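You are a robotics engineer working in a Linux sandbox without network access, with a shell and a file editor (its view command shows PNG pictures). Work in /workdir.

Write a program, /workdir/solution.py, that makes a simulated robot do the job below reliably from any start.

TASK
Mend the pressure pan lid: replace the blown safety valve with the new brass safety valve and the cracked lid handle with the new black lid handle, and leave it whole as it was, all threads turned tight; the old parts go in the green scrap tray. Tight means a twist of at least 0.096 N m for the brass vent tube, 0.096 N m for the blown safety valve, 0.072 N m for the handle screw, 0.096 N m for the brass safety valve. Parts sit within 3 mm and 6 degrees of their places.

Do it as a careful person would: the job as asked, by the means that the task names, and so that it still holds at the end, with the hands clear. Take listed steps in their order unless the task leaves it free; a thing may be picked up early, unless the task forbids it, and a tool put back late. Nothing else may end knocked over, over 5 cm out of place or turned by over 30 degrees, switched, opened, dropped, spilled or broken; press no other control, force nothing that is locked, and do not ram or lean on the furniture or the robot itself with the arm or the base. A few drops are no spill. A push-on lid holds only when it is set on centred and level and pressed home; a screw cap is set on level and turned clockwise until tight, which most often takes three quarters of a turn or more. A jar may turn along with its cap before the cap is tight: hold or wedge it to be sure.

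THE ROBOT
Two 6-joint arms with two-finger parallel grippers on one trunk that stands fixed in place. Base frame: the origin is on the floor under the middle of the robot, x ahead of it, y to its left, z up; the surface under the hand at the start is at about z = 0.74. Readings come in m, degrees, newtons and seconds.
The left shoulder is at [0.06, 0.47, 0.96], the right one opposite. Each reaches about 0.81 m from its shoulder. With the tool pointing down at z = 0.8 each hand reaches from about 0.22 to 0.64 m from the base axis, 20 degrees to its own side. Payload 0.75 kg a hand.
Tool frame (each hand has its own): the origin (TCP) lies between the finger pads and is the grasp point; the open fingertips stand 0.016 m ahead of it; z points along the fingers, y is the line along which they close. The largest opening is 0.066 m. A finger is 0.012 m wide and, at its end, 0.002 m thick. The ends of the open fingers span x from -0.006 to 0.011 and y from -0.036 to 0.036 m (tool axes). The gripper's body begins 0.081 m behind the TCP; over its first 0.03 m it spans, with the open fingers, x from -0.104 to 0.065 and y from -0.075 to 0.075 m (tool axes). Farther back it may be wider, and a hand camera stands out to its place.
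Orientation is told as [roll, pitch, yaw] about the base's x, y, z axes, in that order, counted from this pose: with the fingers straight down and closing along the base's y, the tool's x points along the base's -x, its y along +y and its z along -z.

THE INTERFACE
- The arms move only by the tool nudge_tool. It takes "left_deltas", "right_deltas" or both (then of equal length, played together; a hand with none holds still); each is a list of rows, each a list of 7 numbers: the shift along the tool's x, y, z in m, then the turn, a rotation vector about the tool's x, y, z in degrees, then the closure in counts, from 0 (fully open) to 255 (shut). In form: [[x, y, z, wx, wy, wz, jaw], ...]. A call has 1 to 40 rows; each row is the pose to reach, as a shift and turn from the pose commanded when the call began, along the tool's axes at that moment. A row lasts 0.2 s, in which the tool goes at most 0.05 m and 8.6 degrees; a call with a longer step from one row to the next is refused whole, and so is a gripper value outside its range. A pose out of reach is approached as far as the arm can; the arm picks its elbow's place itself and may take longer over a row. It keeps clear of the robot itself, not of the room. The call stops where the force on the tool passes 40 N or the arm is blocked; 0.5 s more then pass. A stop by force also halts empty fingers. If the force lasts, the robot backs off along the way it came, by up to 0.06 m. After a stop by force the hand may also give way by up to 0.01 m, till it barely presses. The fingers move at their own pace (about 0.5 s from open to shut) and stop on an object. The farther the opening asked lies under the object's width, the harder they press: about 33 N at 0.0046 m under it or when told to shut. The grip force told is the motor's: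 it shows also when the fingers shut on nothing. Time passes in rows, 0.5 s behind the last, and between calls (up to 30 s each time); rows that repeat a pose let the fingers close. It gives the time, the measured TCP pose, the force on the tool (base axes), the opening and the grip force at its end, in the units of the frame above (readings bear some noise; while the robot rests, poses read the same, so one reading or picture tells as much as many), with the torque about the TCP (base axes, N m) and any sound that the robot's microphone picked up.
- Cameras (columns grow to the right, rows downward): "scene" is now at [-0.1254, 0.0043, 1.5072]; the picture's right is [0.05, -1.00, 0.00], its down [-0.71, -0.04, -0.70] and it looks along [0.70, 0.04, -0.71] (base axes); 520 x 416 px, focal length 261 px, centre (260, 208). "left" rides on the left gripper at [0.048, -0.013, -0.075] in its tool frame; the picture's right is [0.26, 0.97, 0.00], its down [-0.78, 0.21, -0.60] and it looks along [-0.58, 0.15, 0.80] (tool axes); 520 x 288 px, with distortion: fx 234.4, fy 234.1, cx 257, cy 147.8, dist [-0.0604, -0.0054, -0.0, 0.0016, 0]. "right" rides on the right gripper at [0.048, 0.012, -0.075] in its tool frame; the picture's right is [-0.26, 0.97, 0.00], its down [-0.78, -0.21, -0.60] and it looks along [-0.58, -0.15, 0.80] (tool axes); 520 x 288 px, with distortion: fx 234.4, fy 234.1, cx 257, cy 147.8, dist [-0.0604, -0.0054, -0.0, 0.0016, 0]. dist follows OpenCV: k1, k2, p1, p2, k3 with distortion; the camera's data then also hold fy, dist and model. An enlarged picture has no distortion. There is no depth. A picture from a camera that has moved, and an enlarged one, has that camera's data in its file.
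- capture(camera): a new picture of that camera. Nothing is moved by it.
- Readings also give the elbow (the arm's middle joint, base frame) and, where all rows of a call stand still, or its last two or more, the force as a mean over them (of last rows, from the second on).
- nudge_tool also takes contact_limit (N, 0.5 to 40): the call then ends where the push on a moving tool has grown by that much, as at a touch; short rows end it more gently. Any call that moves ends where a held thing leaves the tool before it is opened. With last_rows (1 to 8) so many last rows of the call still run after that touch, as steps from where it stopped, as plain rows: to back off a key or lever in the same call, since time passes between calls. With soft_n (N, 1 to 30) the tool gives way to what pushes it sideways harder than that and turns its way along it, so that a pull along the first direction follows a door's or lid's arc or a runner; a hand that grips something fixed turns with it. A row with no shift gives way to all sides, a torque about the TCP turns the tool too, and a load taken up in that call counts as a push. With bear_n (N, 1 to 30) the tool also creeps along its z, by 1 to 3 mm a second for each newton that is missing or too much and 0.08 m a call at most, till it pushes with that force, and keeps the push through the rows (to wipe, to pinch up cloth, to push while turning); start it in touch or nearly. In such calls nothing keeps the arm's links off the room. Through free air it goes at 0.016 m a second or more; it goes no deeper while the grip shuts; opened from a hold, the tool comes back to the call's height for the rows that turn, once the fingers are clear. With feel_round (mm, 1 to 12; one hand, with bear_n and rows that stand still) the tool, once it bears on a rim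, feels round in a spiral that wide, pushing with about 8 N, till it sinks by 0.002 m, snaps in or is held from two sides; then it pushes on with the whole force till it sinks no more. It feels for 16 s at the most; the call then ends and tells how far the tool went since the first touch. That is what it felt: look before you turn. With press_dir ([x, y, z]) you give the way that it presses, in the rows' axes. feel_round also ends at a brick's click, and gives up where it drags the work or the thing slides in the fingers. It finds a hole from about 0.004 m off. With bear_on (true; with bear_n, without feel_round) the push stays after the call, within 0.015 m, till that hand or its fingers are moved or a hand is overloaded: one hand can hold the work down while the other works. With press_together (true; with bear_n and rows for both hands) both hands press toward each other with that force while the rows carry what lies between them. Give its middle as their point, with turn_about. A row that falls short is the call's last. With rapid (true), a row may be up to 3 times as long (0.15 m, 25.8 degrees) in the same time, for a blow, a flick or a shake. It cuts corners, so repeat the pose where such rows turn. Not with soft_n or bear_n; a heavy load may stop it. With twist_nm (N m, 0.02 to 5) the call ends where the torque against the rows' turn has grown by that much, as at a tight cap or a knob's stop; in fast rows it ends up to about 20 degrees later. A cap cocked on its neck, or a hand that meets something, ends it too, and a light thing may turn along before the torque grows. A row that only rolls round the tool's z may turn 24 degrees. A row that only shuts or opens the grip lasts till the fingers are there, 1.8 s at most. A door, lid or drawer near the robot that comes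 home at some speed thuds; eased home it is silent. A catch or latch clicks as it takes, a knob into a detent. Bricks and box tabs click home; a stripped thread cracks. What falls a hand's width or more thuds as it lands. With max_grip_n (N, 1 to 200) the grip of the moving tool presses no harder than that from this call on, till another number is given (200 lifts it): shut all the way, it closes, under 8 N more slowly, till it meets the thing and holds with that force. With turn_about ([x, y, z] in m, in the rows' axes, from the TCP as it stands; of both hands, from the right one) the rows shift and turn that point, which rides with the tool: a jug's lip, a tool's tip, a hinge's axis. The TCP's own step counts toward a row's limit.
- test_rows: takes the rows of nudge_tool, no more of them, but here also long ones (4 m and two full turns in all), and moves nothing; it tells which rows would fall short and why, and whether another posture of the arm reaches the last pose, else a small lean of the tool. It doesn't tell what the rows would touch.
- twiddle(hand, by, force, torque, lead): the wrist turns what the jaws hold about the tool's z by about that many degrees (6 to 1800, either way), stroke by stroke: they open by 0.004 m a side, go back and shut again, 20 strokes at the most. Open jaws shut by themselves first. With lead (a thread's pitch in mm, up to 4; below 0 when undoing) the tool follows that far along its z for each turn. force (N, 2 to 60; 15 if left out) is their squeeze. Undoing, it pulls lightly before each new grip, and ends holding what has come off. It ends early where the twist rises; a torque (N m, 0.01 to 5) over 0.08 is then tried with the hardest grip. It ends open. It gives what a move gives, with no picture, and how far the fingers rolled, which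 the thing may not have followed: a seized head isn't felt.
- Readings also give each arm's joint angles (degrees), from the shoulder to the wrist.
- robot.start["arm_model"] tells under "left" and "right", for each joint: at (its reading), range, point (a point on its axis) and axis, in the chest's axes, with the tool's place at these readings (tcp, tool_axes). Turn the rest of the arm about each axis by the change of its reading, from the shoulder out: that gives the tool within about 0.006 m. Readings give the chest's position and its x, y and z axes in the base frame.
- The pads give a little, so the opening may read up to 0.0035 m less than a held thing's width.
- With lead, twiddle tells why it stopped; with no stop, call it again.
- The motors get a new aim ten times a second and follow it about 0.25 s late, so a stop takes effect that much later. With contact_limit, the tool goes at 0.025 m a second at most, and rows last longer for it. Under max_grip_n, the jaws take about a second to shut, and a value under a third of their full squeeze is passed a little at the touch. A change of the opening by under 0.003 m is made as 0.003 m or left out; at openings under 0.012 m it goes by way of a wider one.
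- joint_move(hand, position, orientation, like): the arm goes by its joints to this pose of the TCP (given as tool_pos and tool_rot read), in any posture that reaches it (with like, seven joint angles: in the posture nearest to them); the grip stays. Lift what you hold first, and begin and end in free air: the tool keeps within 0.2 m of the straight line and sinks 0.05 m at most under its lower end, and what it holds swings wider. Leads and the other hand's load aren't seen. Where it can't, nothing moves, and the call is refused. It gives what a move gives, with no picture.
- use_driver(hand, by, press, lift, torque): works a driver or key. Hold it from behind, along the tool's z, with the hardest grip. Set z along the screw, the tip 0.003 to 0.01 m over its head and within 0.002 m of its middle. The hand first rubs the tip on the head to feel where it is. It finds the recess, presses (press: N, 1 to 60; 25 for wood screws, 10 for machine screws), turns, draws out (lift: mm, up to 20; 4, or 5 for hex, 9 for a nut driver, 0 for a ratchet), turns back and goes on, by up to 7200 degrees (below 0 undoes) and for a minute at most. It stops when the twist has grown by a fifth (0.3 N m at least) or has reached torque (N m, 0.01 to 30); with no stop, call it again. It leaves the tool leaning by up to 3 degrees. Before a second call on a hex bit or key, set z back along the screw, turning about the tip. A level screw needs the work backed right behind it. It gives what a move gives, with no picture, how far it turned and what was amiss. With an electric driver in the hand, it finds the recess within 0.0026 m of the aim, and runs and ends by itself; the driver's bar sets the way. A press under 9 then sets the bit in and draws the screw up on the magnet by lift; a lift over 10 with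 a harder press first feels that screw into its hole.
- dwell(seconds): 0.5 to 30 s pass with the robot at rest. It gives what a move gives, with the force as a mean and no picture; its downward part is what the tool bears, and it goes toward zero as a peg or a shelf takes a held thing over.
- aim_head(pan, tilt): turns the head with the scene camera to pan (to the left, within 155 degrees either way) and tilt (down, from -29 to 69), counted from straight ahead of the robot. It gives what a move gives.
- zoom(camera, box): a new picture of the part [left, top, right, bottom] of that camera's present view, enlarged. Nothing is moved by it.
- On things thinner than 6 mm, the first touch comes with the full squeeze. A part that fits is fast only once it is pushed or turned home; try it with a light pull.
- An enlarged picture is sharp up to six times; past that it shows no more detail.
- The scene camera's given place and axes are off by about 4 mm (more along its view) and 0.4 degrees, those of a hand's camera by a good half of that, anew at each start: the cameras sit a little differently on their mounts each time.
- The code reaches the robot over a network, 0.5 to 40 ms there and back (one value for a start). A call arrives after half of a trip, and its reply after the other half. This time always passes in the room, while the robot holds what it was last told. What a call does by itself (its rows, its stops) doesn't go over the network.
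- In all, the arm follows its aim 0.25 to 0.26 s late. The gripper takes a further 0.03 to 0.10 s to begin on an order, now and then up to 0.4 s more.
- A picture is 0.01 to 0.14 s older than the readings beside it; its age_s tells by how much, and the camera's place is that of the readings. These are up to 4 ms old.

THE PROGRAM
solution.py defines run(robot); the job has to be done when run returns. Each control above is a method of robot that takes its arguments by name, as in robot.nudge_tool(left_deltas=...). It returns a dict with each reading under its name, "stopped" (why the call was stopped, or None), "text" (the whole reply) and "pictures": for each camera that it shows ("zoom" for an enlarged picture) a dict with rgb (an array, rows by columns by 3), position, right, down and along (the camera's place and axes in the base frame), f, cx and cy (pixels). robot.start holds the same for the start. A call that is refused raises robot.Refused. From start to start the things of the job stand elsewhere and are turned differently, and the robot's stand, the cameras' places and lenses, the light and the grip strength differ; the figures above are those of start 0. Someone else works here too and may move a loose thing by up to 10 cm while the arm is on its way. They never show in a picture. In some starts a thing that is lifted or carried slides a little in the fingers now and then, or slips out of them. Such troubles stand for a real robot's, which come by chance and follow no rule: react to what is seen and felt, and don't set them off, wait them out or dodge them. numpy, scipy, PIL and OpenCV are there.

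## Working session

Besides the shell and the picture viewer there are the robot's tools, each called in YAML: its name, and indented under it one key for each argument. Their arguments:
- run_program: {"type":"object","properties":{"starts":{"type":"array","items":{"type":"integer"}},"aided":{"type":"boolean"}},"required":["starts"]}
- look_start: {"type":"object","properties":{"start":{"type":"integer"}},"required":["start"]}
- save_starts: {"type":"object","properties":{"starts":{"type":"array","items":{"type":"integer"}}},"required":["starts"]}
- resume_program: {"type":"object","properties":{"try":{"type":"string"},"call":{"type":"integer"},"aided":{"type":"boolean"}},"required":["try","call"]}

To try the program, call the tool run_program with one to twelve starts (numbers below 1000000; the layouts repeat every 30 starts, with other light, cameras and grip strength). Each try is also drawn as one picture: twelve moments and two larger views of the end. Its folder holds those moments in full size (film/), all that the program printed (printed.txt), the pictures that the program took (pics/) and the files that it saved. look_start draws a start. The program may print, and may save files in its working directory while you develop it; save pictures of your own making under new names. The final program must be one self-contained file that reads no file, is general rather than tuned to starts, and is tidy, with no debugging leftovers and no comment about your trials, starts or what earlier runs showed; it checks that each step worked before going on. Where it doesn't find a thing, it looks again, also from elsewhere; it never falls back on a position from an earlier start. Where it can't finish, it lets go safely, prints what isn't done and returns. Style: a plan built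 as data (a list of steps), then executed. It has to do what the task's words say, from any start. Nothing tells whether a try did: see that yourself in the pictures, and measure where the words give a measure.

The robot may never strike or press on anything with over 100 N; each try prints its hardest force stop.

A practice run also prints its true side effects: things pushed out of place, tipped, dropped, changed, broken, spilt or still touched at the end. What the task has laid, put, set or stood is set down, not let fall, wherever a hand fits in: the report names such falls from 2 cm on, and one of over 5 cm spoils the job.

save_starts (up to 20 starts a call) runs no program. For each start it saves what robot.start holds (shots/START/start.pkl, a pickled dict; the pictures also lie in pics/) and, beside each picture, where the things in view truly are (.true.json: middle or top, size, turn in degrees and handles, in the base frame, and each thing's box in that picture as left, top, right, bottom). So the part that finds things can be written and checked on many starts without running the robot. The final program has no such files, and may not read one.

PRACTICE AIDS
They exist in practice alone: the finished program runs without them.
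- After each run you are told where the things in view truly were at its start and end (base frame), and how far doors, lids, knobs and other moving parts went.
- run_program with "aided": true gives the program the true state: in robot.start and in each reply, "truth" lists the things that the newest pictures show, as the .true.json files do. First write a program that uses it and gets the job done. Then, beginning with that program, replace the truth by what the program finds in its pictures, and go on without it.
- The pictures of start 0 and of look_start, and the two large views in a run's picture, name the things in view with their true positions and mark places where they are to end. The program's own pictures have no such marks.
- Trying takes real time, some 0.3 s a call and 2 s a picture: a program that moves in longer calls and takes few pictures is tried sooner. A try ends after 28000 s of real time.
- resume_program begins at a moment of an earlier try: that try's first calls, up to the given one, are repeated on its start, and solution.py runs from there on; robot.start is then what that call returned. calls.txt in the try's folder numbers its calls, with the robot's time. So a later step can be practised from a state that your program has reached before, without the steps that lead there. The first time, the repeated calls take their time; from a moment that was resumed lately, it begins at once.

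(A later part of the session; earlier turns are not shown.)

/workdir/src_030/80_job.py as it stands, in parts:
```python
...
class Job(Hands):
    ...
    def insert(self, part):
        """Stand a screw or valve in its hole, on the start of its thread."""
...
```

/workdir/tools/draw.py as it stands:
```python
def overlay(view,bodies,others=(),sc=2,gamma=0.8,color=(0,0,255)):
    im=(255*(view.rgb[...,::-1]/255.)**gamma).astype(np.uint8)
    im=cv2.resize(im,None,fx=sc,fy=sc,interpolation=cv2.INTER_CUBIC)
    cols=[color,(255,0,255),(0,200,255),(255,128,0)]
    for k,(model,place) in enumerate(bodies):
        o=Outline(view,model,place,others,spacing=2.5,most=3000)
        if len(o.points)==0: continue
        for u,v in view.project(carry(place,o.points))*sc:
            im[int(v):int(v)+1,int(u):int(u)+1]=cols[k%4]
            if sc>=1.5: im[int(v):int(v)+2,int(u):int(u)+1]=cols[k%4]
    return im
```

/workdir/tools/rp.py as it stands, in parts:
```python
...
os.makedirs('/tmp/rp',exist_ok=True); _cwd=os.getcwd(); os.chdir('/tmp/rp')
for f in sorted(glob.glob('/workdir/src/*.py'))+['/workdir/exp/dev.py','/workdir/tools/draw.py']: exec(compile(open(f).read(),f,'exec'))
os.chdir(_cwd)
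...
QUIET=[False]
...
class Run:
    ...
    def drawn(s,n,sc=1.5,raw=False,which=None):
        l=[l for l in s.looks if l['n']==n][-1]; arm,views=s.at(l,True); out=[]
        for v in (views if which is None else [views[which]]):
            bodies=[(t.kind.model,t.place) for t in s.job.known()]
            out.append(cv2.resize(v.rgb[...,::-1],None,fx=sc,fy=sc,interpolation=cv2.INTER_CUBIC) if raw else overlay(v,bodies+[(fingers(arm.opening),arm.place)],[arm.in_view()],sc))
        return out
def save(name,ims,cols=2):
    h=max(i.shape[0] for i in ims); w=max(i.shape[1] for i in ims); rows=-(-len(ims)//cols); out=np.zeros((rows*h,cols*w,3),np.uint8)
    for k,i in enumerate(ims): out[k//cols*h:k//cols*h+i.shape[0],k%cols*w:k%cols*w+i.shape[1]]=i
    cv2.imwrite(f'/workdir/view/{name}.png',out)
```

run_program:
  starts: [16,8,30,31,32,33,34,37,41,42,47,48]
  aided: true

```text
start 16: the program ran to its end; ended at 2027 s after 1282 calls; force stops 0; side effects: none; picture: runs/030_start16/film.png
truly, at the start (base frame, m): pressure pan lid middle [0.476, 0.149, 0.76], turned -102.0 degrees; black lid handle middle [0.437, 0.525, 0.773], turned -2.0 degrees; steel hand guard middle [0.458, 0.063, 0.801], turned -102.0 degrees; small whistle weight middle [0.478, 0.161, 0.802], turned -102.0 degrees; brass safety valve middle [0.316, 0.197, 0.749], turned -22.0 degrees; cracked lid handle middle [0.449, 0.02, 0.769], turned -102.0 degrees; scrap tray top [0.475, -0.191, 0.744], turned -91.0 degrees; green scrap tray middle [0.475, -0.191, 0.755], turned -91.0 degrees; cross screwdriver middle [0.432, 0.398, 0.759], turned -2.0 degrees
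truly, at the end (base frame, m): pressure pan lid middle [0.441, 0.165, 0.76], turned -124.0 degrees; black lid handle middle [0.367, 0.056, 0.769], turned -124.0 degrees; steel hand guard middle [0.392, 0.092, 0.801], turned -124.0 degrees; small whistle weight middle [0.447, 0.174, 0.802], turned -124.0 degrees; handle screw middle [0.403, 0.454, 0.755], turned 136.0 degrees; blown safety valve middle [0.448, -0.23, 0.753], turned -122.0 degrees; cracked lid handle middle [0.48, -0.187, 0.752], turned 180.0 degrees; scrap tray top [0.475, -0.191, 0.744], turned -91.0 degrees; repair tray middle [0.433, 0.452, 0.76], turned -92.0 degrees; cross screwdriver middle [0.431, 0.384, 0.759], turned -2.0 degrees
Setback in 'stand the inner screw in its hole': the inner screw does not go into its place
Setback in 'stand the inner screw in its hole': the inner screw is not where it was
Setback in 'stand the inner screw in its hole': the fingers missed the inner screw
Setback in 'stand the inner screw in its hole': no hand finds a way to take the inner screw there
Setback in 'stand the inner screw in its hole': no hand finds a way to take the inner screw there
Setback in 'stand the inner screw in its hole': no hand finds a way to take the inner screw there
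left: ['stand the inner screw in its hole'] real 3655

start 8: the program ran to its end; ended at 2868 s after 1865 calls; force stops 0; side effects: none; picture: runs/030_start8/film.png
truly, at the start (base frame, m): pressure pan lid middle [0.406, 0.211, 0.76], turned -65.0 degrees; black lid handle middle [0.442, 0.571, 0.773], turned 6.0 degrees; steel hand guard middle [0.443, 0.131, 0.801], turned -65.0 degrees; brass vent tube middle [0.401, 0.222, 0.787], turned -65.0 degrees; small whistle weight middle [0.401, 0.222, 0.802], turned -65.0 degrees; brass safety valve middle [0.464, 0.425, 0.758], turned -126.0 degrees; handle screw middle [0.438, 0.144, 0.785], turned -65.0 degrees; handle screw middle [0.448, 0.122, 0.785], turned -65.0 degrees; blown safety valve middle [0.421, 0.18, 0.779], turned -65.0 degrees; cracked lid handle middle [0.462, 0.091, 0.769], turned -65.0 degrees; scrap tray top [0.472, -0.132, 0.744], turned -90.0 degrees; green scrap tray middle [0.472, -0.132, 0.755], turned -90.0 degrees; cross screwdriver middle [0.454, 0.444, 0.759], turned 5.0 degrees; repair tray middle [0.449, 0.506, 0.76], turned -85.0 degrees
truly, at the end (base frame, m): pressure pan lid middle [0.41, 0.215, 0.76], turned -59.0 degrees; black lid handle middle [0.478, 0.102, 0.769], turned -59.0 degrees; steel hand guard middle [0.456, 0.138, 0.801], turned -56.0 degrees; small whistle weight middle [0.404, 0.225, 0.802], turned -59.0 degrees; handle screw middle [0.449, 0.151, 0.785], turned -10.0 degrees; handle screw middle [0.461, 0.131, 0.785], turned -147.0 degrees; blown safety valve middle [0.361, -0.097, 0.753], turned -31.0 degrees; cracked lid handle middle [0.483, -0.15, 0.752], turned -2.0 degrees; scrap tray top [0.472, -0.132, 0.744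], turned -90.0 degrees; repair tray middle [0.446, 0.506, 0.76], turned -85.0 degrees; cross screwdriver middle [0.452, 0.444, 0.759], turned 5.0 degrees
Setback in 'stand the new valve in its hole': the new valve is not where it was
left: [] real 6100

start 30: the program ran to its end; ended at 1236 s after 789 calls; force stops 0; side effects: none; picture: runs/030_start30/film.png
truly, at the start (base frame, m): pressure pan lid middle [0.438, 0.129, 0.76], turned -87.0 degrees; black lid handle middle [0.442, 0.47, 0.773], turned -2.0 degrees; steel hand guard middle [0.442, 0.041, 0.801], turned -87.0 degrees; small whistle weight middle [0.437, 0.141, 0.802], turned -87.0 degrees; handle screw middle [0.441, 0.055, 0.785], turned -87.0 degrees; cracked lid handle middle [0.444, -0.003, 0.769], turned -87.0 degrees; scrap tray top [0.463, -0.25, 0.744], turned -79.0 degrees; green scrap tray middle [0.463, -0.25, 0.755], turned -79.0 degrees; cross screwdriver middle [0.437, 0.343, 0.759], turned -2.0 degrees; repair tray middle [0.439, 0.405, 0.76], turned -92.0 degrees
truly, at the end (base frame, m): pressure pan lid middle [0.391, 0.156, 0.76], turned -98.0 degrees; black lid handle middle [0.442, 0.47, 0.773], turned -2.0 degrees; steel hand guard middle [0.38, 0.067, 0.801], turned -99.0 degrees; small whistle weight middle [0.393, 0.167, 0.802], turned -98.0 degrees; blown safety valve middle [0.386, 0.121, 0.779], turned -98.0 degrees; cracked lid handle middle [0.373, 0.024, 0.769], turned -99.0 degrees; scrap tray top [0.463, -0.25, 0.744], turned -79.0 degrees; repair tray middle [0.439, 0.405, 0.76], turned -92.0 degrees; cross screwdriver middle [0.436, 0.343, 0.759], turned -2.0 degrees
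Setback in 'stand the outer screw in the rack': no hand finds a way to take the outer screw there
Setback in 'stand the outer screw in the rack': no hand finds a way to take the outer screw there
Setback in 'stand the outer screw in the rack': no hand finds a way to take the outer screw there
Setback in 'stand the outer screw in the rack': no hand finds a way to take the outer screw there
Setback in 'stand the outer screw in the rack': no hand finds a way to take the outer screw there
Setback in 'stand the outer screw in the rack': no hand finds a way to take the outer screw there
left: ['stand the outer screw in the rack'] real 2686

start 31: the program ran to its end; ended at 1672 s after 995 calls; force stops 0; side effects: none; picture: runs/030_start31/film.png
truly, at the start (base frame, m): pressure pan lid middle [0.484, 0.082, 0.76], turned -119.0 degrees; black lid handle middle [0.471, 0.443, 0.773], turned 7.0 degrees; steel hand guard middle [0.441, 0.005, 0.801], turned -119.0 degrees; small whistle weight middle [0.489, 0.092, 0.802], turned -119.0 degrees; cracked lid handle middle [0.419, -0.034, 0.769], turned -119.0 degrees; scrap tray top [0.469, -0.243, 0.744], turned -87.0 degrees; green scrap tray middle [0.469, -0.243, 0.755], turned -87.0 degrees; cross screwdriver middle [0.486, 0.317, 0.759], turned 7.0 degrees
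truly, at the end (base frame, m): pressure pan lid middle [0.426, 0.139, 0.76], turned -124.0 degrees; black lid handle middle [0.352, 0.028, 0.769], turned -125.0 degrees; steel hand guard middle [0.458, 0.115, 0.779], turned -153.0 degrees; small whistle weight middle [0.433, 0.148, 0.802], turned -124.0 degrees; blown safety valve middle [0.409, -0.285, 0.753], turned -117.0 degrees; cracked lid handle middle [0.466, -0.225, 0.752], turned -177.0 degrees; scrap tray top [0.469, -0.243, 0.744], turned -87.0 degrees; repair tray middle [0.478, 0.38, 0.76], turned -83.0 degrees; cross screwdriver middle [0.483, 0.321, 0.759], turned 20.0 degrees
Setback in 'stand the inner screw in the rack': a place is out of the left arm's reach
Setback in 'lay the guard in the repair tray': the left arm stopped: stopped in row 8 (left hand): the held thing left the tool; the commanded pose is now the measured one
Setback in 'put the guard on': no hand finds a way to take the guard there
Setback in 'put the guard on': no hand finds a way to take the guard there
Setback in 'put the guard on': the fingers missed the guard
Setback in 'put the guard on': no hand finds a way to take the guard there
Setback in 'put the guard on': the fingers missed the guard
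Setback in 'put the guard on': the fingers missed the guard
left: ['put the guard on'] real 3025

start 32: the program ran to its end; ended at 2441 s after 1559 calls; force stops 2, the hardest at 40 N; side effects: none; picture: runs/030_start32/film.png
truly, at the start (base frame, m): pressure pan lid middle [0.449, 0.104, 0.76], turned -117.0 degrees; black lid handle middle [0.456, 0.473, 0.773], turned -3.0 degrees; steel hand guard middle [0.408, 0.025, 0.801], turned -117.0 degrees; small whistle weight middle [0.454, 0.114, 0.802], turned -117.0 degrees; brass safety valve middle [0.266, 0.32, 0.749], turned 134.0 degrees; handle screw middle [0.415, 0.037, 0.785], turned -117.0 degrees; handle screw middle [0.404, 0.016, 0.785], turned -117.0 degrees; cracked lid handle middle [0.388, -0.014, 0.769], turned -117.0 degrees; scrap tray top [0.443, -0.236, 0.744], turned -82.0 degrees; green scrap tray middle [0.443, -0.236, 0.755], turned -82.0 degrees; cross screwdriver middle [0.45, 0.346, 0.759], turned -3.0 degrees; repair tray middle [0.453, 0.408, 0.76], turned -93.0 degrees
truly, at the end (base frame, m): pressure pan lid middle [0.445, 0.101, 0.76], turned -118.0 degrees; black lid handle middle [0.383, -0.016, 0.769], turned -117.0 degrees; steel hand guard middle [0.402, 0.022, 0.801], turned -116.0 degrees; brass vent tube middle [0.45, 0.111, 0.787], turned -118.0 degrees; small whistle weight middle [0.45, 0.111, 0.802], turned -118.0 degrees; handle screw middle [0.409, 0.035, 0.785], turned 138.0 degrees; handle screw middle [0.398, 0.014, 0.785], turned -114.0 degrees; blown safety valve middle [0.442, -0.261, 0.753], turned -172.0 degrees; cracked lid handle middle [0.437, -0.211, 0.752], turned -171.0 degrees; scrap tray top [0.443,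 -0.236, 0.744], turned -82.0 degrees; repair tray middle [0.45, 0.409, 0.76], turned -93.0 degrees; cross screwdriver middle [0.448, 0.347, 0.759], turned -3.0 degrees
Setback in 'lay the guard in the repair tray': the guard has slipped out of the fingers
left: [] real 4978

start 33: the program ran to its end; ended at 1842 s after 1207 calls; force stops 1, the hardest at 40 N; side effects: none; picture: runs/030_start33/film.png
truly, at the start (base frame, m): pressure pan lid middle [0.43, 0.115, 0.76], turned -57.0 degrees; black lid handle middle [0.455, 0.471, 0.773], turned -4.0 degrees; steel hand guard middle [0.478, 0.04, 0.801], turned -57.0 degrees; small whistle weight middle [0.424, 0.125, 0.802], turned -57.0 degrees; brass safety valve middle [0.409, 0.578, 0.749], turned 77.0 degrees; blown safety valve middle [0.449, 0.086, 0.779], turned -57.0 degrees; cracked lid handle middle [0.501, 0.003, 0.769], turned -57.0 degrees; scrap tray top [0.433, -0.207, 0.744], turned -91.0 degrees; green scrap tray middle [0.433, -0.207, 0.755], turned -91.0 degrees; cross screwdriver middle [0.446, 0.344, 0.759], turned -4.0 degrees; repair tray middle [0.45, 0.406, 0.76], turned -94.0 degrees
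truly, at the end (base frame, m): pressure pan lid middle [0.371, 0.159, 0.76], turned -81.0 degrees; black lid handle middle [0.347, 0.033, 0.772], turned -114.0 degrees; steel hand guard middle [0.294, 0.084, 0.752], turned -136.0 degrees; small whistle weight middle [0.369, 0.171, 0.802], turned -81.0 degrees; handle screw middle [0.302, 0.091, 0.767], turned 36.0 degrees; handle screw middle [0.288, 0.082, 0.743], turned -105.0 degrees; blown safety valve middle [0.46, -0.23, 0.753], turned -30.0 degrees; cracked lid handle middle [0.446, -0.183, 0.752], turned 0.0 degrees; scrap tray top [0.433, -0.207, 0.744], turned -91.0 degrees; repair tray middle [0.45, 0.406, 0.76], turned -94.0 degrees; cross screwdriver middle [0.445, 0.344, 0.759], turned -4.0 degrees
Setback in 'screw the outer screw in': the lid is not where it was
Setback in 'screw the outer screw in': the fingers do not get round the outer screw
Setback in 'screw the outer screw in': the lid is not where it was
Setback in 'screw the outer screw in': the lid is not where it was
Setback in 'screw the outer screw in': the lid is not where it was
Setback in 'screw the outer screw in': the lid is not where it was
left: ['screw the outer screw in'] real 3410

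start 34: the program ran to its end; ended at 2321 s after 1487 calls; force stops 0; side effects: lid screwdriver on the floor; picture: runs/030_start34/film.png
truly, at the start (base frame, m): pressure pan lid middle [0.443, 0.066, 0.76], turned -122.0 degrees; black lid handle middle [0.512, 0.435, 0.773], turned 2.0 degrees; steel hand guard middle [0.396, -0.009, 0.801], turned -122.0 degrees; small whistle weight middle [0.449, 0.076, 0.802], turned -122.0 degrees; brass safety valve middle [0.37, 0.379, 0.753], turned -92.0 degrees; handle screw middle [0.403, 0.003, 0.785], turned -122.0 degrees; handle screw middle [0.391, -0.017, 0.785], turned -122.0 degrees; cracked lid handle middle [0.373, -0.046, 0.769], turned -122.0 degrees; scrap tray top [0.53, -0.251, 0.744], turned -89.0 degrees; green scrap tray middle [0.53, -0.251, 0.755], turned -89.0 degrees; cross screwdriver middle [0.517, 0.308, 0.759], turned 2.0 degrees; repair tray middle [0.514, 0.37, 0.76], turned -88.0 degrees
truly, at the end (base frame, m): pressure pan lid middle [0.411, 0.111, 0.76], turned -116.0 degrees; black lid handle middle [0.353, -0.007, 0.769], turned -116.0 degrees; steel hand guard middle [0.373, 0.032, 0.801], turned -117.0 degrees; small whistle weight middle [0.416, 0.122, 0.802], turned -115.0 degrees; blown safety valve middle [0.435, -0.218, 0.753], turned -44.0 degrees; cracked lid handle middle [0.524, -0.275, 0.752], turned -179.0 degrees; scrap tray top [0.53, -0.251, 0.744], turned -89.0 degrees; repair tray middle [0.521, 0.426, 0.76], turned -91.0 degrees
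Setback in 'stand the new valve in its hole': the new valve does not go into its place
Setback in 'stand the outer screw in its hole': the outer screw does not stand in its hole
Setback in 'stand the outer screw in its hole': the outer screw does not go into its place
Setback in 'stand the outer screw in its hole': the outer screw is not where it was
Setback in 'stand the outer screw in its hole': no hand finds a way to take the outer screw there
Setback in 'stand the outer screw in its hole': no hand finds a way to take the outer screw there
Setback in 'stand the outer screw in its hole': no hand finds a way to take the outer screw there
left: ['stand the outer screw in its hole'] real 4022

start 37: the program ran to its end; ended at 3233 s after 2231 calls; force stops 0; side effects: none; picture: runs/030_start37/film.png
truly, at the start (base frame, m): pressure pan lid middle [0.421, 0.051, 0.76], turned -119.0 degrees; black lid handle middle [0.399, 0.408, 0.773], turned 0.0 degrees; steel hand guard middle [0.378, -0.026, 0.801], turned -119.0 degrees; small whistle weight middle [0.426, 0.061, 0.802], turned -119.0 degrees; brass safety valve middle [0.404, 0.475, 0.749], turned -7.0 degrees; handle screw middle [0.385, -0.014, 0.785], turned -119.0 degrees; handle screw middle [0.373, -0.035, 0.785], turned -119.0 degrees; cracked lid handle middle [0.357, -0.065, 0.769], turned -119.0 degrees; scrap tray top [0.425, -0.293, 0.744], turned -90.0 degrees; cross screwdriver middle [0.399, 0.281, 0.759], turned 0.0 degrees; green scrap tray middle [0.425, -0.293, 0.755], turned -90.0 degrees; repair tray middle [0.399, 0.343, 0.76], turned -90.0 degrees; pan lid leaflet middle [0.728, 0.012, 0.873], turned -90.0 degrees
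truly, at the end (base frame, m): pressure pan lid middle [0.414, 0.046, 0.76], turned -120.0 degrees; black lid handle middle [0.349, -0.069, 0.769], turned -118.0 degrees; steel hand guard middle [0.369, -0.032, 0.801], turned -118.0 degrees; brass vent tube middle [0.419, 0.056, 0.787], turned -120.0 degrees; small whistle weight middle [0.419, 0.056, 0.802], turned -120.0 degrees; handle screw middle [0.377, -0.019, 0.785], turned 131.0 degrees; handle screw middle [0.365, -0.04, 0.785], turned -157.0 degrees; blown safety valve middle [0.346, -0.328, 0.753], turned -1.0 degrees; cracked lid handle middle [0.417, -0.271, 0.752], turned -180.0 degrees; scrap tray top [0.425, -0.293, 0.744], turned -90.0 degrees; repair tray middle [0.395, 0.344, 0.76], turned -90.0 degrees; cross screwdriver middle [0.394, 0.282, 0.759], turned 0.0 degrees
Setback in 'stand the new valve in its hole': the new valve has slipped out of the fingers
Setback in 'stand the inner screw in its hole': the inner screw does not go into its place
left: [] real 7016

start 41: the program ran to its end; ended at 3118 s after 1541 calls; force stops 0; side effects: none; picture: runs/030_start41/film.png
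truly, at the start (base frame, m): pressure pan lid middle [0.473, 0.155, 0.76], turned -97.0 degrees; black lid handle middle [0.539, 0.52, 0.773], turned 1.0 degrees; steel hand guard middle [0.463, 0.067, 0.801], turned -97.0 degrees; small whistle weight middle [0.475, 0.166, 0.802], turned -97.0 degrees; cracked lid handle middle [0.458, 0.023, 0.769], turned -97.0 degrees; scrap tray top [0.545, -0.19, 0.744], turned -90.0 degrees; green scrap tray middle [0.545, -0.19, 0.755], turned -90.0 degrees; cross screwdriver middle [0.542, 0.393, 0.759], turned 1.0 degrees
truly, at the end (base frame, m): pressure pan lid middle [0.461, 0.173, 0.76], turned -113.0 degrees; black lid handle middle [0.546, 0.499, 0.782], turned 7.0 degrees; steel hand guard middle [0.535, 0.222, 0.779], turned -115.0 degrees; small whistle weight middle [0.465, 0.184, 0.802], turned -113.0 degrees; blown safety valve middle [0.436, -0.156, 0.753], turned -89.0 degrees; cracked lid handle middle [0.544, -0.216, 0.752], turned -180.0 degrees; scrap tray top [0.545, -0.19, 0.744], turned -90.0 degrees; repair tray middle [0.54, 0.455, 0.76], turned -89.0 degrees; cross screwdriver middle [0.541, 0.393, 0.759], turned 1.0 degrees
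Setback in 'lay the guard in the repair tray': the left arm stopped: stopped in row 11 (left hand): the held thing left the tool; the commanded pose is now the measured one
Setback in 'put the new handle on': the new handle has slipped out of the fingers
Setback in 'put the new handle on': the new handle is nowhere to be seen
Setback in 'put the new handle on': the new handle is nowhere to be seen
Setback in 'put the new handle on': the new handle is nowhere to be seen
Setback in 'put the new handle on': the new handle is nowhere to be seen
Setback in 'put the new handle on': the new handle is nowhere to be seen
left: ['put the new handle on'] real 4568

start 42: the program ran to its end; ended at 1642 s after 1017 calls; force stops 0; side effects: none; picture: runs/030_start42/film.png
truly, at the start (base frame, m): pressure pan lid middle [0.51, 0.13, 0.76], turned -126.0 degrees; black lid handle middle [0.564, 0.482, 0.773], turned 1.0 degrees; steel hand guard middle [0.458, 0.058, 0.801], turned -126.0 degrees; small whistle weight middle [0.516, 0.139, 0.802], turned -126.0 degrees; brass safety valve middle [0.365, 0.355, 0.749], turned -165.0 degrees; cracked lid handle middle [0.432, 0.022, 0.769], turned -126.0 degrees; scrap tray top [0.531, -0.251, 0.744], turned -100.0 degrees; green scrap tray middle [0.531, -0.251, 0.755], turned -100.0 degrees; cross screwdriver middle [0.566, 0.355, 0.759], turned 1.0 degrees
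truly, at the end (base frame, m): pressure pan lid middle [0.461, 0.167, 0.76], turned -114.0 degrees; black lid handle middle [0.406, 0.047, 0.769], turned -116.0 degrees; steel hand guard middle [0.364, -0.042, 0.801], turned -134.0 degrees; small whistle weight middle [0.466, 0.177, 0.802], turned -114.0 degrees; blown safety valve middle [0.501, -0.281, 0.753], turned -70.0 degrees; cracked lid handle middle [0.513, -0.234, 0.752], turned 172.0 degrees; scrap tray top [0.531, -0.251, 0.744], turned -100.0 degrees
Setback in 'put the guard on': the guard is not where it was
Setback in 'put the guard on': the fingers missed the guard
Setback in 'put the guard on': the fingers missed the guard
Setback in 'put the guard on': the fingers missed the guard
Setback in 'put the guard on': the fingers missed the guard
Setback in 'put the guard on': the fingers missed the guard
left: ['put the guard on'] real 2893

start 47: the program ran to its end; ended at 1454 s after 925 calls; force stops 0; side effects: none; picture: runs/030_start47/film.png
truly, at the start (base frame, m): pressure pan lid middle [0.413, 0.119, 0.76], turned -100.0 degrees; black lid handle middle [0.46, 0.471, 0.773], turned 0.0 degrees; steel hand guard middle [0.397, 0.032, 0.801], turned -100.0 degrees; small whistle weight middle [0.415, 0.131, 0.802], turned -100.0 degrees; brass safety valve middle [0.261, 0.336, 0.749], turned -28.0 degrees; handle screw middle [0.4, 0.046, 0.785], turned -100.0 degrees; handle screw middle [0.396, 0.022, 0.785], turned -100.0 degrees; cracked lid handle middle [0.39, -0.011, 0.769], turned -100.0 degrees; scrap tray top [0.478, -0.244, 0.744], turned -98.0 degrees; cross screwdriver middle [0.461, 0.344, 0.759], turned 0.0 degrees; repair tray middle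 [0.461, 0.406, 0.76], turned -90.0 degrees; green scrap tray middle [0.478, -0.244, 0.755], turned -98.0 degrees
truly, at the end (base frame, m): pressure pan lid middle [0.396, 0.138, 0.76], turned -106.0 degrees; black lid handle middle [0.46, 0.471, 0.773], turned 0.0 degrees; steel hand guard middle [0.491, 0.396, 0.755], turned -90.0 degrees; small whistle weight middle [0.4, 0.149, 0.802], turned -106.0 degrees; brass safety valve middle [0.261, 0.336, 0.749], turned -28.0 degrees; handle screw middle [0.391, 0.406, 0.755], turned -98.0 degrees; handle screw middle [0.431, 0.407, 0.755], turned 115.0 degrees; blown safety valve middle [0.378, -0.262, 0.753], turned -23.0 degrees; cracked lid handle middle [0.469, -0.215, 0.752], turned 170.0 degrees; scrap tray top [0.478, -0.244, 0.744], turned -98.0 degrees; repair tray middle [0.461, 0.406, 0.76], turned -90.0 degrees; cross screwdriver middle [0.461, 0.344, 0.759], turned 0.0 degrees
Setback in 'stand the new valve in its hole': the fingers missed the new valve
Setback in 'stand the new valve in its hole': the fingers missed the new valve
Setback in 'stand the new valve in its hole': the fingers missed the new valve
Setback in 'stand the new valve in its hole': the fingers missed the new valve
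Setback in 'stand the new valve in its hole': the fingers missed the new valve
Setback in 'stand the new valve in its hole': the fingers missed the new valve
left: ['stand the new valve in its hole'] real 2403

start 48: the program ran to its end; ended at 1787 s after 1098 calls; force stops 1, the hardest at 42 N; side effects: none; picture: runs/030_start48/film.png
truly, at the start (base frame, m): pressure pan lid middle [0.398, 0.109, 0.76], turned -106.0 degrees; black lid handle middle [0.449, 0.469, 0.773], turned 5.0 degrees; steel hand guard middle [0.374, 0.024, 0.801], turned -106.0 degrees; small whistle weight middle [0.401, 0.12, 0.802], turned -106.0 degrees; brass safety valve middle [0.403, 0.527, 0.749], turned -3.0 degrees; handle screw middle [0.378, 0.037, 0.785], turned -106.0 degrees; handle screw middle [0.371, 0.014, 0.785], turned -106.0 degrees; cracked lid handle middle [0.361, -0.018, 0.769], turned -106.0 degrees; scrap tray top [0.424, -0.234, 0.744], turned -93.0 degrees; cross screwdriver middle [0.46, 0.343, 0.759], turned 5.0 degrees; repair tray middle [0.454, 0.405, 0.76], turned -85.0 degrees; green scrap tray middle [0.424, -0.234, 0.755], turned -93.0 degrees; pan lid leaflet middle [0.767, 0.088, 0.873], turned -99.0 degrees
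truly, at the end (base frame, m): pressure pan lid middle [0.496, 0.029, 0.76], turned 132.0 degrees; black lid handle middle [0.445, 0.469, 0.773], turned 5.0 degrees; steel hand guard middle [0.483, 0.396, 0.755], turned -85.0 degrees; small whistle weight middle [0.504, 0.021, 0.802], turned 145.0 degrees; handle screw middle [0.381, 0.398, 0.755], turned -152.0 degrees; handle screw middle [0.42, 0.402, 0.755], turned 120.0 degrees; blown safety valve middle [0.338, -0.265, 0.753], turned -19.0 degrees; cracked lid handle middle [0.42, -0.207, 0.752], turned 177.0 degrees; scrap tray top [0.424, -0.234, 0.744], turned -93.0 degrees; repair tray middle [0.451, 0.405, 0.76], turned -85.0 degrees; cross screwdriver middle [0.456, 0.343, 0.759], turned 5.0 degrees
Setback in 'stand the new valve in its hole': the left arm stopped: stopped in row 10 (left hand): the force on the tool passed its limit at 42 N (the readings are from after the stop); the commanded pose is now the measured one
Setback in 'screw the new valve in': the lid is not where it was
Setback in 'tighten the new valve': the lid is not where it was
Setback in 'tighten the new valve': a place is out of the left arm's reach
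Setback in 'tighten the new valve': a place is out of the left arm's reach
Setback in 'tighten the new valve': a place is out of the left arm's reach
Setback in 'tighten the new valve': a place is out of the left arm's reach
Setback in 'tighten the new valve': a place is out of the left arm's reach
left: ['tighten the new valve'] real 3115
```

```bash
cd /workdir; cat tools/lg.sh; for s in 16 8 30 31 32 33 34 37 41 42 47 48; do echo "== $s"; grep -E ">>>|BUG|EXPERIMENT|TEST|TIGHTNESS END|STOPPED.*(force|left the)" runs/030_start$s/log.txt | cut -c1-110 | awk '{k=$0; sub(/^#[0-9]+ /,"",k); if(k!=p) print; p=k}' | head -9; done
```

```text
#!/bin/bash
# lg.sh run from to [grep -v pattern]
awk -v a=$2 -v b=$3 '{n=substr($1,2)+0; if(n>=a && n<=b && substr($1,1,1)=="#") print}' runs/$1/log.txt | grep -Ev "${4:-^\$}" | sed -E 's/offs \[[^]]*\] //; s/ +/ /g; s/\[ /[/g; s/ \]/]/g; s/ [0-9.]+s$//' | cut -c1-170
== 16
#0 EXPERIMENT None
#1077 >>> Setback in 'stand the inner screw in its hole': the inner screw does not go into its place
#1204 >>> Setback in 'stand the inner screw in its hole': the inner screw is not where it was
#1262 >>> Setback in 'stand the inner screw in its hole': the fingers missed the inner screw
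#1265 >>> Setback in 'stand the inner screw in its hole': no hand finds a way to take the inner screw there
#1282 >>> left: ['stand the inner screw in its hole'] real 3655
== 8
#0 EXPERIMENT None
#344 STOPPED stopped in row 28 (left hand): the held thing left the tool; the commanded pose is now the measur
#737 >>> Setback in 'stand the new valve in its hole': the new valve is not where it was
#1865 >>> left: [] real 6100
== 30
#0 EXPERIMENT tight
#620 >>> Setback in 'stand the outer screw in the rack': no hand finds a way to take the outer screw there
#789 >>> left: ['stand the outer screw in the rack'] real 2686
== 31
#0 EXPERIMENT ('inner screw', 'lid', (0, 130, 50))
#362 >>> Setback in 'stand the inner screw in the rack': a place is out of the left arm's reach
#488 STOPPED stopped in row 8 (left hand): the held thing left the tool; the commanded pose is now the measure
#488 >>> Setback in 'lay the guard in the repair tray': the left arm stopped: stopped in row 8 (left hand): th
#909 >>> Setback in 'put the guard on': no hand finds a way to take the guard there
#939 >>> Setback in 'put the guard on': the fingers missed the guard
#942 >>> Setback in 'put the guard on': no hand finds a way to take the guard there
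#967 >>> Setback in 'put the guard on': the fingers missed the guard
#995 >>> left: ['put the guard on'] real 3025
== 32
#0 EXPERIMENT ('guard', 'repair tray', (40, -20, 60))
#458 DROP TEST guard
#465 >>> Setback in 'lay the guard in the repair tray': the guard has slipped out of the fingers
#1038 STOPPED stopped in row 8 (left hand): the force on the tool passed its limit at 40 N (the readings are f
#1098 STOPPED stopped in row 25 (left hand): the force on the tool passed its limit at 40 N (the readings are 
#1559 >>> left: [] real 4978
== 33
#0 EXPERIMENT tight
#980 STOPPED stopped in row 17 (left hand): the force on the tool passed its limit at 40 N (the readings are f
#984 >>> Setback in 'screw the outer screw in': the lid is not where it was
#1100 >>> Setback in 'screw the outer screw in': the fingers do not get round the outer screw
#1107 >>> Setback in 'screw the outer screw in': the lid is not where it was
#1207 >>> left: ['screw the outer screw in'] real 3410
== 34
#0 EXPERIMENT None
#819 >>> Setback in 'stand the new valve in its hole': the new valve does not go into its place
#1167 >>> Setback in 'stand the outer screw in its hole': the outer screw does not stand in its hole
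#1301 >>> Setback in 'stand the outer screw in its hole': the outer screw does not go into its place
#1441 >>> Setback in 'stand the outer screw in its hole': the outer screw is not where it was
#1470 >>> Setback in 'stand the outer screw in its hole': no hand finds a way to take the outer screw there
#1487 >>> left: ['stand the outer screw in its hole'] real 4022
== 37
#0 EXPERIMENT ('new valve', 'lid', (50, 40, 75))
#684 DROP TEST new valve
#690 >>> Setback in 'stand the new valve in its hole': the new valve has slipped out of the fingers
#1065 >>> Setback in 'stand the inner screw in its hole': the inner screw does not go into its place
#1295 STOPPED stopped in row 27 (left hand): the held thing left the tool; the commanded pose is now the measu
#1870 STOPPED stopped in row 8 (left hand): the held thing left the tool; the commanded pose is now the measur
#1888 STOPPED stopped in row 6 (left hand): the held thing left the tool; the commanded pose is now the measur
#2231 >>> left: [] real 7016
== 41
#0 EXPERIMENT side
#489 STOPPED stopped in row 11 (left hand): the held thing left the tool; the commanded pose is now the measur
#489 >>> Setback in 'lay the guard in the repair tray': the left arm stopped: stopped in row 11 (left hand): t
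#895 SIDE TEST
#903 >>> Setback in 'put the new handle on': the new handle has slipped out of the fingers
#1056 >>> Setback in 'put the new handle on': the new handle is nowhere to be seen
#1541 >>> left: ['put the new handle on'] real 4568
== 42
#0 EXPERIMENT tight
#879 >>> Setback in 'put the guard on': the guard is not where it was
#915 >>> Setback in 'put the guard on': the fingers missed the guard
#1017 >>> left: ['put the guard on'] real 2893
== 47
#0 EXPERIMENT None
#707 >>> Setback in 'stand the new valve in its hole': the fingers missed the new valve
#925 >>> left: ['stand the new valve in its hole'] real 2403
== 48
#0 EXPERIMENT None
#842 STOPPED stopped in row 10 (left hand): the force on the tool passed its limit at 42 N (the readings are f
#842 >>> Setback in 'stand the new valve in its hole': the left arm stopped: stopped in row 10 (left hand): th
#1039 >>> Setback in 'screw the new valve in': the lid is not where it was
#1083 >>> Setback in 'tighten the new valve': the lid is not where it was
#1098 >>> Setback in 'tighten the new valve': a place is out of the left arm's reach
#1098 >>> left: ['tighten the new valve'] real 3115
```

```bash
cd /workdir && grep -n "STEP 1[345]" runs/030_start16/log.txt | head -4; tools/lg.sh 030_start16 895 1010 'travel|grip l|bear|settle' | cut -c1-165 | head -90
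```

```text
694:#852 STEP 13 put the new handle on t 1407.7 real 2712
730:#901 STEP 14 put the guard on t 1465.6 real 2793
773:#954 STEP 15 stand the inner screw in its hole t 1528.8 real 2882
897:#1140 STEP 15 stand the inner screw in its hole t 1773.0 real 3316
#897 plumb off -2.1 F [3.3 -4.5 -4.]
#899 sight l lid 0.97 n209 w0 [-0.3 -0.4 -0.7 -0.1 0. 0.3] at 448 173 y-122.3 TRUE 441 165 760 y-124 t0
#899 refit l new handle 0.94 n509 w0 moved [-0.3 -2.7 0. 1.6 -0.1 -0.4] on lid [-0.2 -0.9 -0.5] y0 t0 TRUE 367 56 769 y-124 t0
#901 sight l lid 0.91 n701 w0 [0. -2.4 -0.3 0. 0.1 -1.1] at 448 174 y-122.9 TRUE 441 165 760 y-124 t0
#901 STEP 14 put the guard on t 1465.6 real 2793
#901 mounted new handle 0 0.9
#907 sight l repair tray 0.98 n100 w0 [1.9 -1.6 1.2 -0.1 -0.2 0.1] at 436 459 y-1.5 TRUE 433 460 760 y-92 t0
#907 refit l guard 0.81 n663 w0 moved [-0.4 0.3 0.4 -1.7 2. 0.2] on repair tray [27.4 88.8 -48.] y-89 t2 TRUE 462 449 755 y-92 t0
#907 TAKE left guard cost 0.2 lean 2 open 48 tip [124.5 0. 57.] q [6. 31. 106. 1. 45. -87.]
#910 sight l repair tray 0.89 n211 w0 [-0.2 0.2 0.4 -0. -0. 0.2] at 436 459 y-1.5 TRUE 433 460 760 y-92 t0
#910 refit l guard 0.83 n494 w0 moved [-0. -0.1 -1. 0.3 0.1 0.1] on repair tray [27.1 89. -48.5] y-89 t2 TRUE 462 449 755 y-92 t0
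#913 sight l repair tray 0.87 n211 w0 [-0.2 0. -0.4 0. 0.1 0.1] at 435 459 y-1.4 TRUE 433 460 760 y-92 t0
#913 refit l guard 0.87 n461 w0 moved [-0. -0.1 -0.3 0.7 -1.1 -0.] on repair tray [28.3 89.5 -47.6] y-89 t0 TRUE 462 449 755 y-92 t0
#913 line_up 0 [0.6 -0.1 -23. 0.7 -1.2 0.1]
#914 plumb off 0.6 F [-1.1 1. 3.5]
#915 line_up 1 [-1.5 0.1 -2.6 0.6 -0.9 0.]
#917 sink 2 left 0.3 xyz [465.7 423.7 751.3] F [-5.1 0.3 1.6]
#919 plumb off 0.3 F [2.7 0. -5.3]
#920 refit l guard 0.79 n305 w0 moved [0.1 -0. -1.2 -0.1 -0.7 -1.5] on left [125.3 -2. 72.1] y178 t1 TRUE 463 449 780 y-90 t1
#920 PUT left guard lid [0. 0. 0.] 0 cost 0.3 lean 1 open 48 q [52. 42. 74. -1. 65. -73.]
#925 sight l lid 0.94 n487 w0 [-1.1 -1.1 -1.8 -0.3 0.1 -0.5] at 449 173 y-123.2 TRUE 441 165 760 y-124 t0
#926 refit l guard 0.79 n304 w0 moved [0.2 -0. -0.1 0.4 -0.4 0.1] on left [125.1 -2.2 72.7] y178 t0 TRUE 362 111 833 y-124 t2
#933 sight l lid 0.93 n319 w0 [0.2 -0.5 0.2 -0. -0. -0.3] at 449 173 y-123.4 TRUE 441 165 760 y-124 t0
#933 refit l guard 0.86 n447 w0 moved [-0.2 -0.1 0.1 0.3 1. 0.] on left [125.8 -2.6 71.] y178 t0 TRUE 391 91 803 y-124 t2
#933 line_up 0 [-0. 0.4 -3.1 -0.6 0.3 -0.2]
#935 sink 2 left 2.5 xyz [394.9 91. 791.9] F [-0.2 -1. 7.2]
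#938 sight l lid 0.95 n316 w0 [0.1 -0.1 0.1 0. -0.1 -0.1] at 449 173 y-123.4 TRUE 441 165 760 y-124 t0
#938 refit l guard 0.87 n525 w0 moved [-0. -0. -0.1 0.3 0.1 0.1] on left [125.9 -2.6 70.8] y178 t0 TRUE 390 91 802 y-124 t2
#944 line_up 6 [0.2 -0.3 -1.6 -1. -0. -0.2]
#947 sight l lid 0.96 n408 w0 [-0.4 -0.1 0.6 -0. 0. 0.] at 449 174 y-123.4 TRUE 441 165 760 y-124 t0
#947 refit l guard 0.84 n450 w0 moved [0. -0. -0.1 -0.2 -0.2 -0.1] on left [125.7 -2.7 71.1] y178 t0 TRUE 390 91 802 y-124 t1
#947 trimmed 12 [0.2 -0.2 1.2 -0.4 0.6 0.2]
#950 plumb off -4.3 F [1. -1.6 -5.]
#952 sight l lid 0.96 n460 w0 [0.3 0.1 0.2 0. -0. -0.1] at 449 173 y-123.5 TRUE 441 165 760 y-124 t0
#952 refit l guard 0.81 n473 w0 moved [0.1 0. 0.2 0.4 -0.9 -0.1] on lid [0.8 -0.5 -0.6] y0 t0 TRUE 390 92 801 y-124 t0
#954 sight l lid 0.91 n904 w0 [-0. -0.2 -0.3 -0. 0. 0.] at 449 173 y-123.5 TRUE 441 165 760 y-124 t0
#954 STEP 15 stand the inner screw in its hole t 1528.8 real 2882
#954 mounted new handle 0 0.2
#954 mounted guard 0 0.4
#960 sight l repair tray 0.89 n644 w0 [3.4 1.2 0.1 0.2 -0.4 0.4] at 436 460 y-0.9 TRUE 433 460 760 y-92 t0
#960 refit l inner screw 0.74 n224 w0 moved [-0.1 -0.3 0. -0.1 -0.3 -0.] on repair tray [-70.8 0.2 22.2] y-30 t1 TRUE 362 463 755 y170 t0
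#960 TAKE left inner screw cost 0.7 lean 1 open 23 tip [1.4 -2.4 -2.5] q [2. 17. 131. 0. 33. -92.]
#963 sight l repair tray 0.90 n669 w0 [-0.5 0.2 0.7 -0.2 0.3 -0.2] at 436 460 y-1.1 TRUE 433 460 760 y-92 t0
#963 refit l inner screw 0.87 n229 w0 moved [-0. -0.2 0.1 0.7 -0. -0.1] on repair tray [-70.8 -0. 22.4] y-30 t0 TRUE 362 463 755 y170 t0
#969 sight l repair tray 0.92 n621 w0 [0.1 -0.1 0.1 -0.1 0.1 -0.] at 436 460 y-1.1 TRUE 433 460 760 y-92 t0
#969 refit l inner screw 0.91 n225 w0 moved [-0.1 0.1 0.1 0.8 -0.1 0.] on repair tray [-71. 0. 22.5] y-30 t0 TRUE 362 463 755 y170 t0
#969 line_up 0 [0.1 -0.1 -12.7 0.6 -0.2 -0.1]
#970 plumb off -0.1 F [1.7 0.4 3.1]
#976 line_up 6 [-1.1 0.3 -2. 0.5 -0.1 -0.3]
#977 sink 1 left -0.7 xyz [365.2 457.8 759.7] F [-2.1 0.7 6.]
#979 plumb off 0.5 F [2.3 -0.2 -5.1]
#980 refit l inner screw 0.97 n157 w0 moved [0.3 -0. -0.7 0.4 -0.7 0.] on left [3.4 0.1 12.1] y120 t0 TRUE 362 463 780 y171 t1
#980 PUT left inner screw lid [86.2 -0.1 56.8] 60 cost 0.3 lean 0 open 23 q [48. 40. 78. -1. 62. -76.]
#985 sight l lid 0.94 n709 w0 [1.3 0.2 -0.4 0.1 -0. 0.] at 449 173 y-123.4 TRUE 441 165 760 y-124 t0
#986 refit l inner screw 0.92 n156 w0 moved [0.1 -0. -0.2 0.2 -0.3 0.] on left [3.5 0. 11.8] y120 t0 TRUE 401 105 837 y139 t1
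#992 sight l lid 0.89 n781 w0 [0. -0.5 0.3 -0. 0. -0.1] at 448 173 y-123.4 TRUE 441 165 760 y-124 t0
#992 refit l inner screw 0.93 n234 w0 moved [0.1 -0. -0.3 0. 0. -0.] on left [3.6 -0. 11.5] y120 t0 TRUE 399 101 805 y139 t0
#992 line_up 0 [-0.5 1.1 -3.9 0.4 0.3 -0.1]
#994 sink 2 left 4.5 xyz [403.7 98.2 793.7] F [-3.5 5.3 4.9]
#995 plumb off 0.5 F [5.7 -6.7 -3.4]
#999 sight l lid 0.90 n839 w0 [-0. 0.2 0.1 -0. 0. 0.2] at 448 174 y-123.3 TRUE 441 165 760 y-124 t0
#999 refit l inner screw 0.93 n227 w0 moved [0.1 -0. -0.2 -0.1 0.1 -0.] on left [3.7 -0. 11.4] y120 t0 TRUE 398 103 805 y138 t1
#1006 line_up 7 [-0.9 3.3 -4.4 1. 0.5 -0.6]
#1008 sink 2 left 4.5 xyz [401.2 98.3 793.8] F [-0.9 2. 8.5]
#1009 plumb off -0.4 F [5.4 -5.5 -3.5]
```

```bash
cd /workdir && tools/lg.sh 030_start16 1009 1140 'travel|grip l|bear|settle|sight|plumb' | cut -c1-150 | head -50; cat > /tmp/w/v1.py <<'EOF'
import sys; sys.path.insert(0,'/workdir/tools')
from rp import *
QUIET[0]=True
R=Run(sys.argv[1]); ims=[]
for n in sys.argv[3:]:
    raw=n.endswith('r'); n=int(n.rstrip('r')); im=R.drawn(n,float(sys.argv[2]),raw,which=min(range(len([l for l in R.looks if l['n']==n][-1]['views'])),key=lambda k:-R.pics[[l for l in R.looks if l['n']==n][-1]['views'][k][0]]['f']))[0]
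    cv2.putText(im,str(n),(5,20),0,0.6,(0,255,255),2); ims.append(im)
save('v1',ims,2)
EOF
python3 /tmp/w/v1.py 030_start16 1.5 954r 954 992r 992 999r 999
```

```text
#1012 refit l inner screw 0.91 n230 w0 moved [-0. -0. 0. 0.2 0. 0.] on left [3.7 -0. 11.4] y120 t0 TRUE 398 102 804 y139 t1
#1017 line_up 5 [-0.8 0.7 -2.7 0.5 0.7 -0.3]
#1019 sink 2 left 4.4 xyz [403.5 99.3 793.6] F [1.5 -0.4 8.5]
#1026 refit l inner screw 0.90 n228 w0 moved [-0. -0. 0.1 0.6 0. 0.] on left [3.6 -0. 11.5] y120 t0 TRUE 399 101 805 y138 t1
#1033 line_up 7 [-1.1 0.5 -3.7 0. 0.6 -0.6]
#1035 sink 2 left 2.3 xyz [402.8 101. 791.3] F [1.1 -1.4 4.1]
#1039 refit l inner screw 0.92 n228 w0 moved [-0. -0. 0. -0. -0. 0.] on left [3.6 -0. 11.5] y120 t0 TRUE 398 103 805 y138 t1
#1043 line_up 4 [-1. 0.7 -3.7 0.1 0.1 -0.]
#1045 sink 2 left 2.8 xyz [400.2 103. 791.9] F [-4.4 3.5 6.1]
#1050 refit l inner screw 0.90 n228 w0 moved [-0. -0. -0.1 0.1 -0.1 0.] on left [3.6 -0. 11.4] y120 t0 TRUE 398 103 804 y138 t1
#1053 line_up 3 [-0.2 0.7 -2.1 0.5 0.4 0.1]
#1055 sink 2 left 4.6 xyz [401.6 100.3 793.7] F [-3.4 2.6 7.6]
#1058 refit l inner screw 0.88 n229 w0 moved [-0. 0. 0. -0. 0. 0.] on left [3.6 -0. 11.5] y120 t0 TRUE 398 102 804 y138 t1
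#1063 line_up 5 [-0.8 0.5 -3.4 -0.4 0.3 -0.2]
#1065 sink 2 left 4.6 xyz [401.7 102.5 793.6] F [-1.9 3.3 8.]
#1068 refit l inner screw 0.90 n230 w0 moved [0. -0. -0. 0.1 -0.1 0.] on left [3.6 -0. 11.5] y120 t0 TRUE 399 104 805 y138 t1
#1074 line_up 6 [-0.6 1.1 -3.7 0.4 -0.2 0.3]
#1076 sink 2 left 4.5 xyz [400.7 100. 793.6] F [0.1 0. 8.3]
#1077 >>> Setback in 'stand the inner screw in its hole': the inner screw does not go into its place
#1080 refit l inner screw 0.92 n153 w0 moved [0. -0. -0.1 0. -0.1 -0.] on left [3.6 -0. 11.4] y120 t0 TRUE 397 102 816 y137 t0
#1084 sink 0 left 0.0 xyz [303.6 280.5 779.] F [0.9 -1.8 3.4]
#1085 sink 1 left -0.3 xyz [301.5 281.5 774.7] F [-2.6 2. 2.3]
#1086 sink 1 left -0.5 xyz [300.1 282.1 770.6] F [-2.1 1.2 1.6]
#1087 sink 1 left 0.1 xyz [298.3 283.1 767.1] F [-1.6 1.5 2.7]
#1089 sink 2 left 0.4 xyz [296.4 284.2 763.4] F [-2.6 1.6 2.1]
#1091 sink 2 left 0.1 xyz [293.5 284.8 759.2] F [-2.9 1.9 2.2]
#1093 sink 2 left 0.0 xyz [291.9 286.4 755.] F [-3.3 2.7 5.2]
#1095 sink 2 left 3.9 xyz [293.2 285.7 754.9] F [-1.7 2.4 18.]
#1097 SET DOWN inner screw 20 None True
#1100 SEARCH inner screw [([294.0, 281.0, 743.0], 82)]
#1111 guesses 1106 [295.6 288.2] 0.92@356,216 0.86@265,385 0.83@265,374
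#1111 guesses 1107 [295.6 88.2] 0.97@350,25 0.94@333,-1 0.92@341,10
#1111 guesses 1108 [295.6 488.2] 0.86@287,567 0.86@301,450 0.85@267,436
#1111 guesses 1109 [495.6 288.2] 0.90@397,349 0.89@423,348 0.89@472,348
#1111 guesses 1110 [495.6 88.2] 0.99@427,113 0.87@476,180 0.86@397,115
#1111 guesses 1111 [495.6 488.2] 0.96@582,523 0.96@581,474 0.95@579,423
#1116 identify inner screw [427.7 113.4 763.7] False [73. 73. 73. 73. 0. 0. 0. 0. 0. 0. 0. 0.]
#1120 identify inner screw [350.9 25.1 745.7] False [0. 0. 0. 0. 38. 25. 0. 52. 0. 0. 0. 0. 0. 59. 0. 51. 0. 53. 44. 0. 0. 0.]
#1127 identify inner screw [333.1 -1.5 745.7] False [28. 28. 28. 28. 30. 30. 23. 31. 18. 28. 45. 31. 34. 62. 8. 36. 34. 29. 53. 56. 54. 52.]
#1127 guesses 1106 [295.6 288.2] 1.02@348,208 0.90@262,381 0.90@286,349
#1127 guesses 1107 [295.6 88.2] 0.91@350,139 0.88@381,101 0.87@384,73
#1127 guesses 1108 [295.6 488.2] 1.02@310,562 1.02@285,563 0.99@269,521
#1127 guesses 1109 [495.6 288.2] 0.99@478,385 0.95@464,184 0.94@430,387
#1127 guesses 1110 [495.6 88.2] 1.14@411,120 1.11@423,113 0.93@411,137
#1127 guesses 1111 [495.6 488.2] 1.10@390,456 1.04@496,387 0.96@575,423
#1132 identify inner screw [411.7 120.9 768.2] False [72. 72. 72. 71. 0. 0. 0. 0. 0. 0. 0. 0. 0. 0. 0. 0. 0. 0. 0.]
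#1140 identify inner screw [390.7 456.7 769.2] True [58. 58. 52. 54. 55. 60. 60. 57. 55. 57. 45. 74. 78. 60. 41. 67. 70. 76. 50. 75. 78. 75.] [404.2 4
#1140 FOUND inner screw repair tray
#1140 STEP 15 stand the inner screw in its hole t 1773.0 real 3316
#1140 mounted new handle 0 0.3
```

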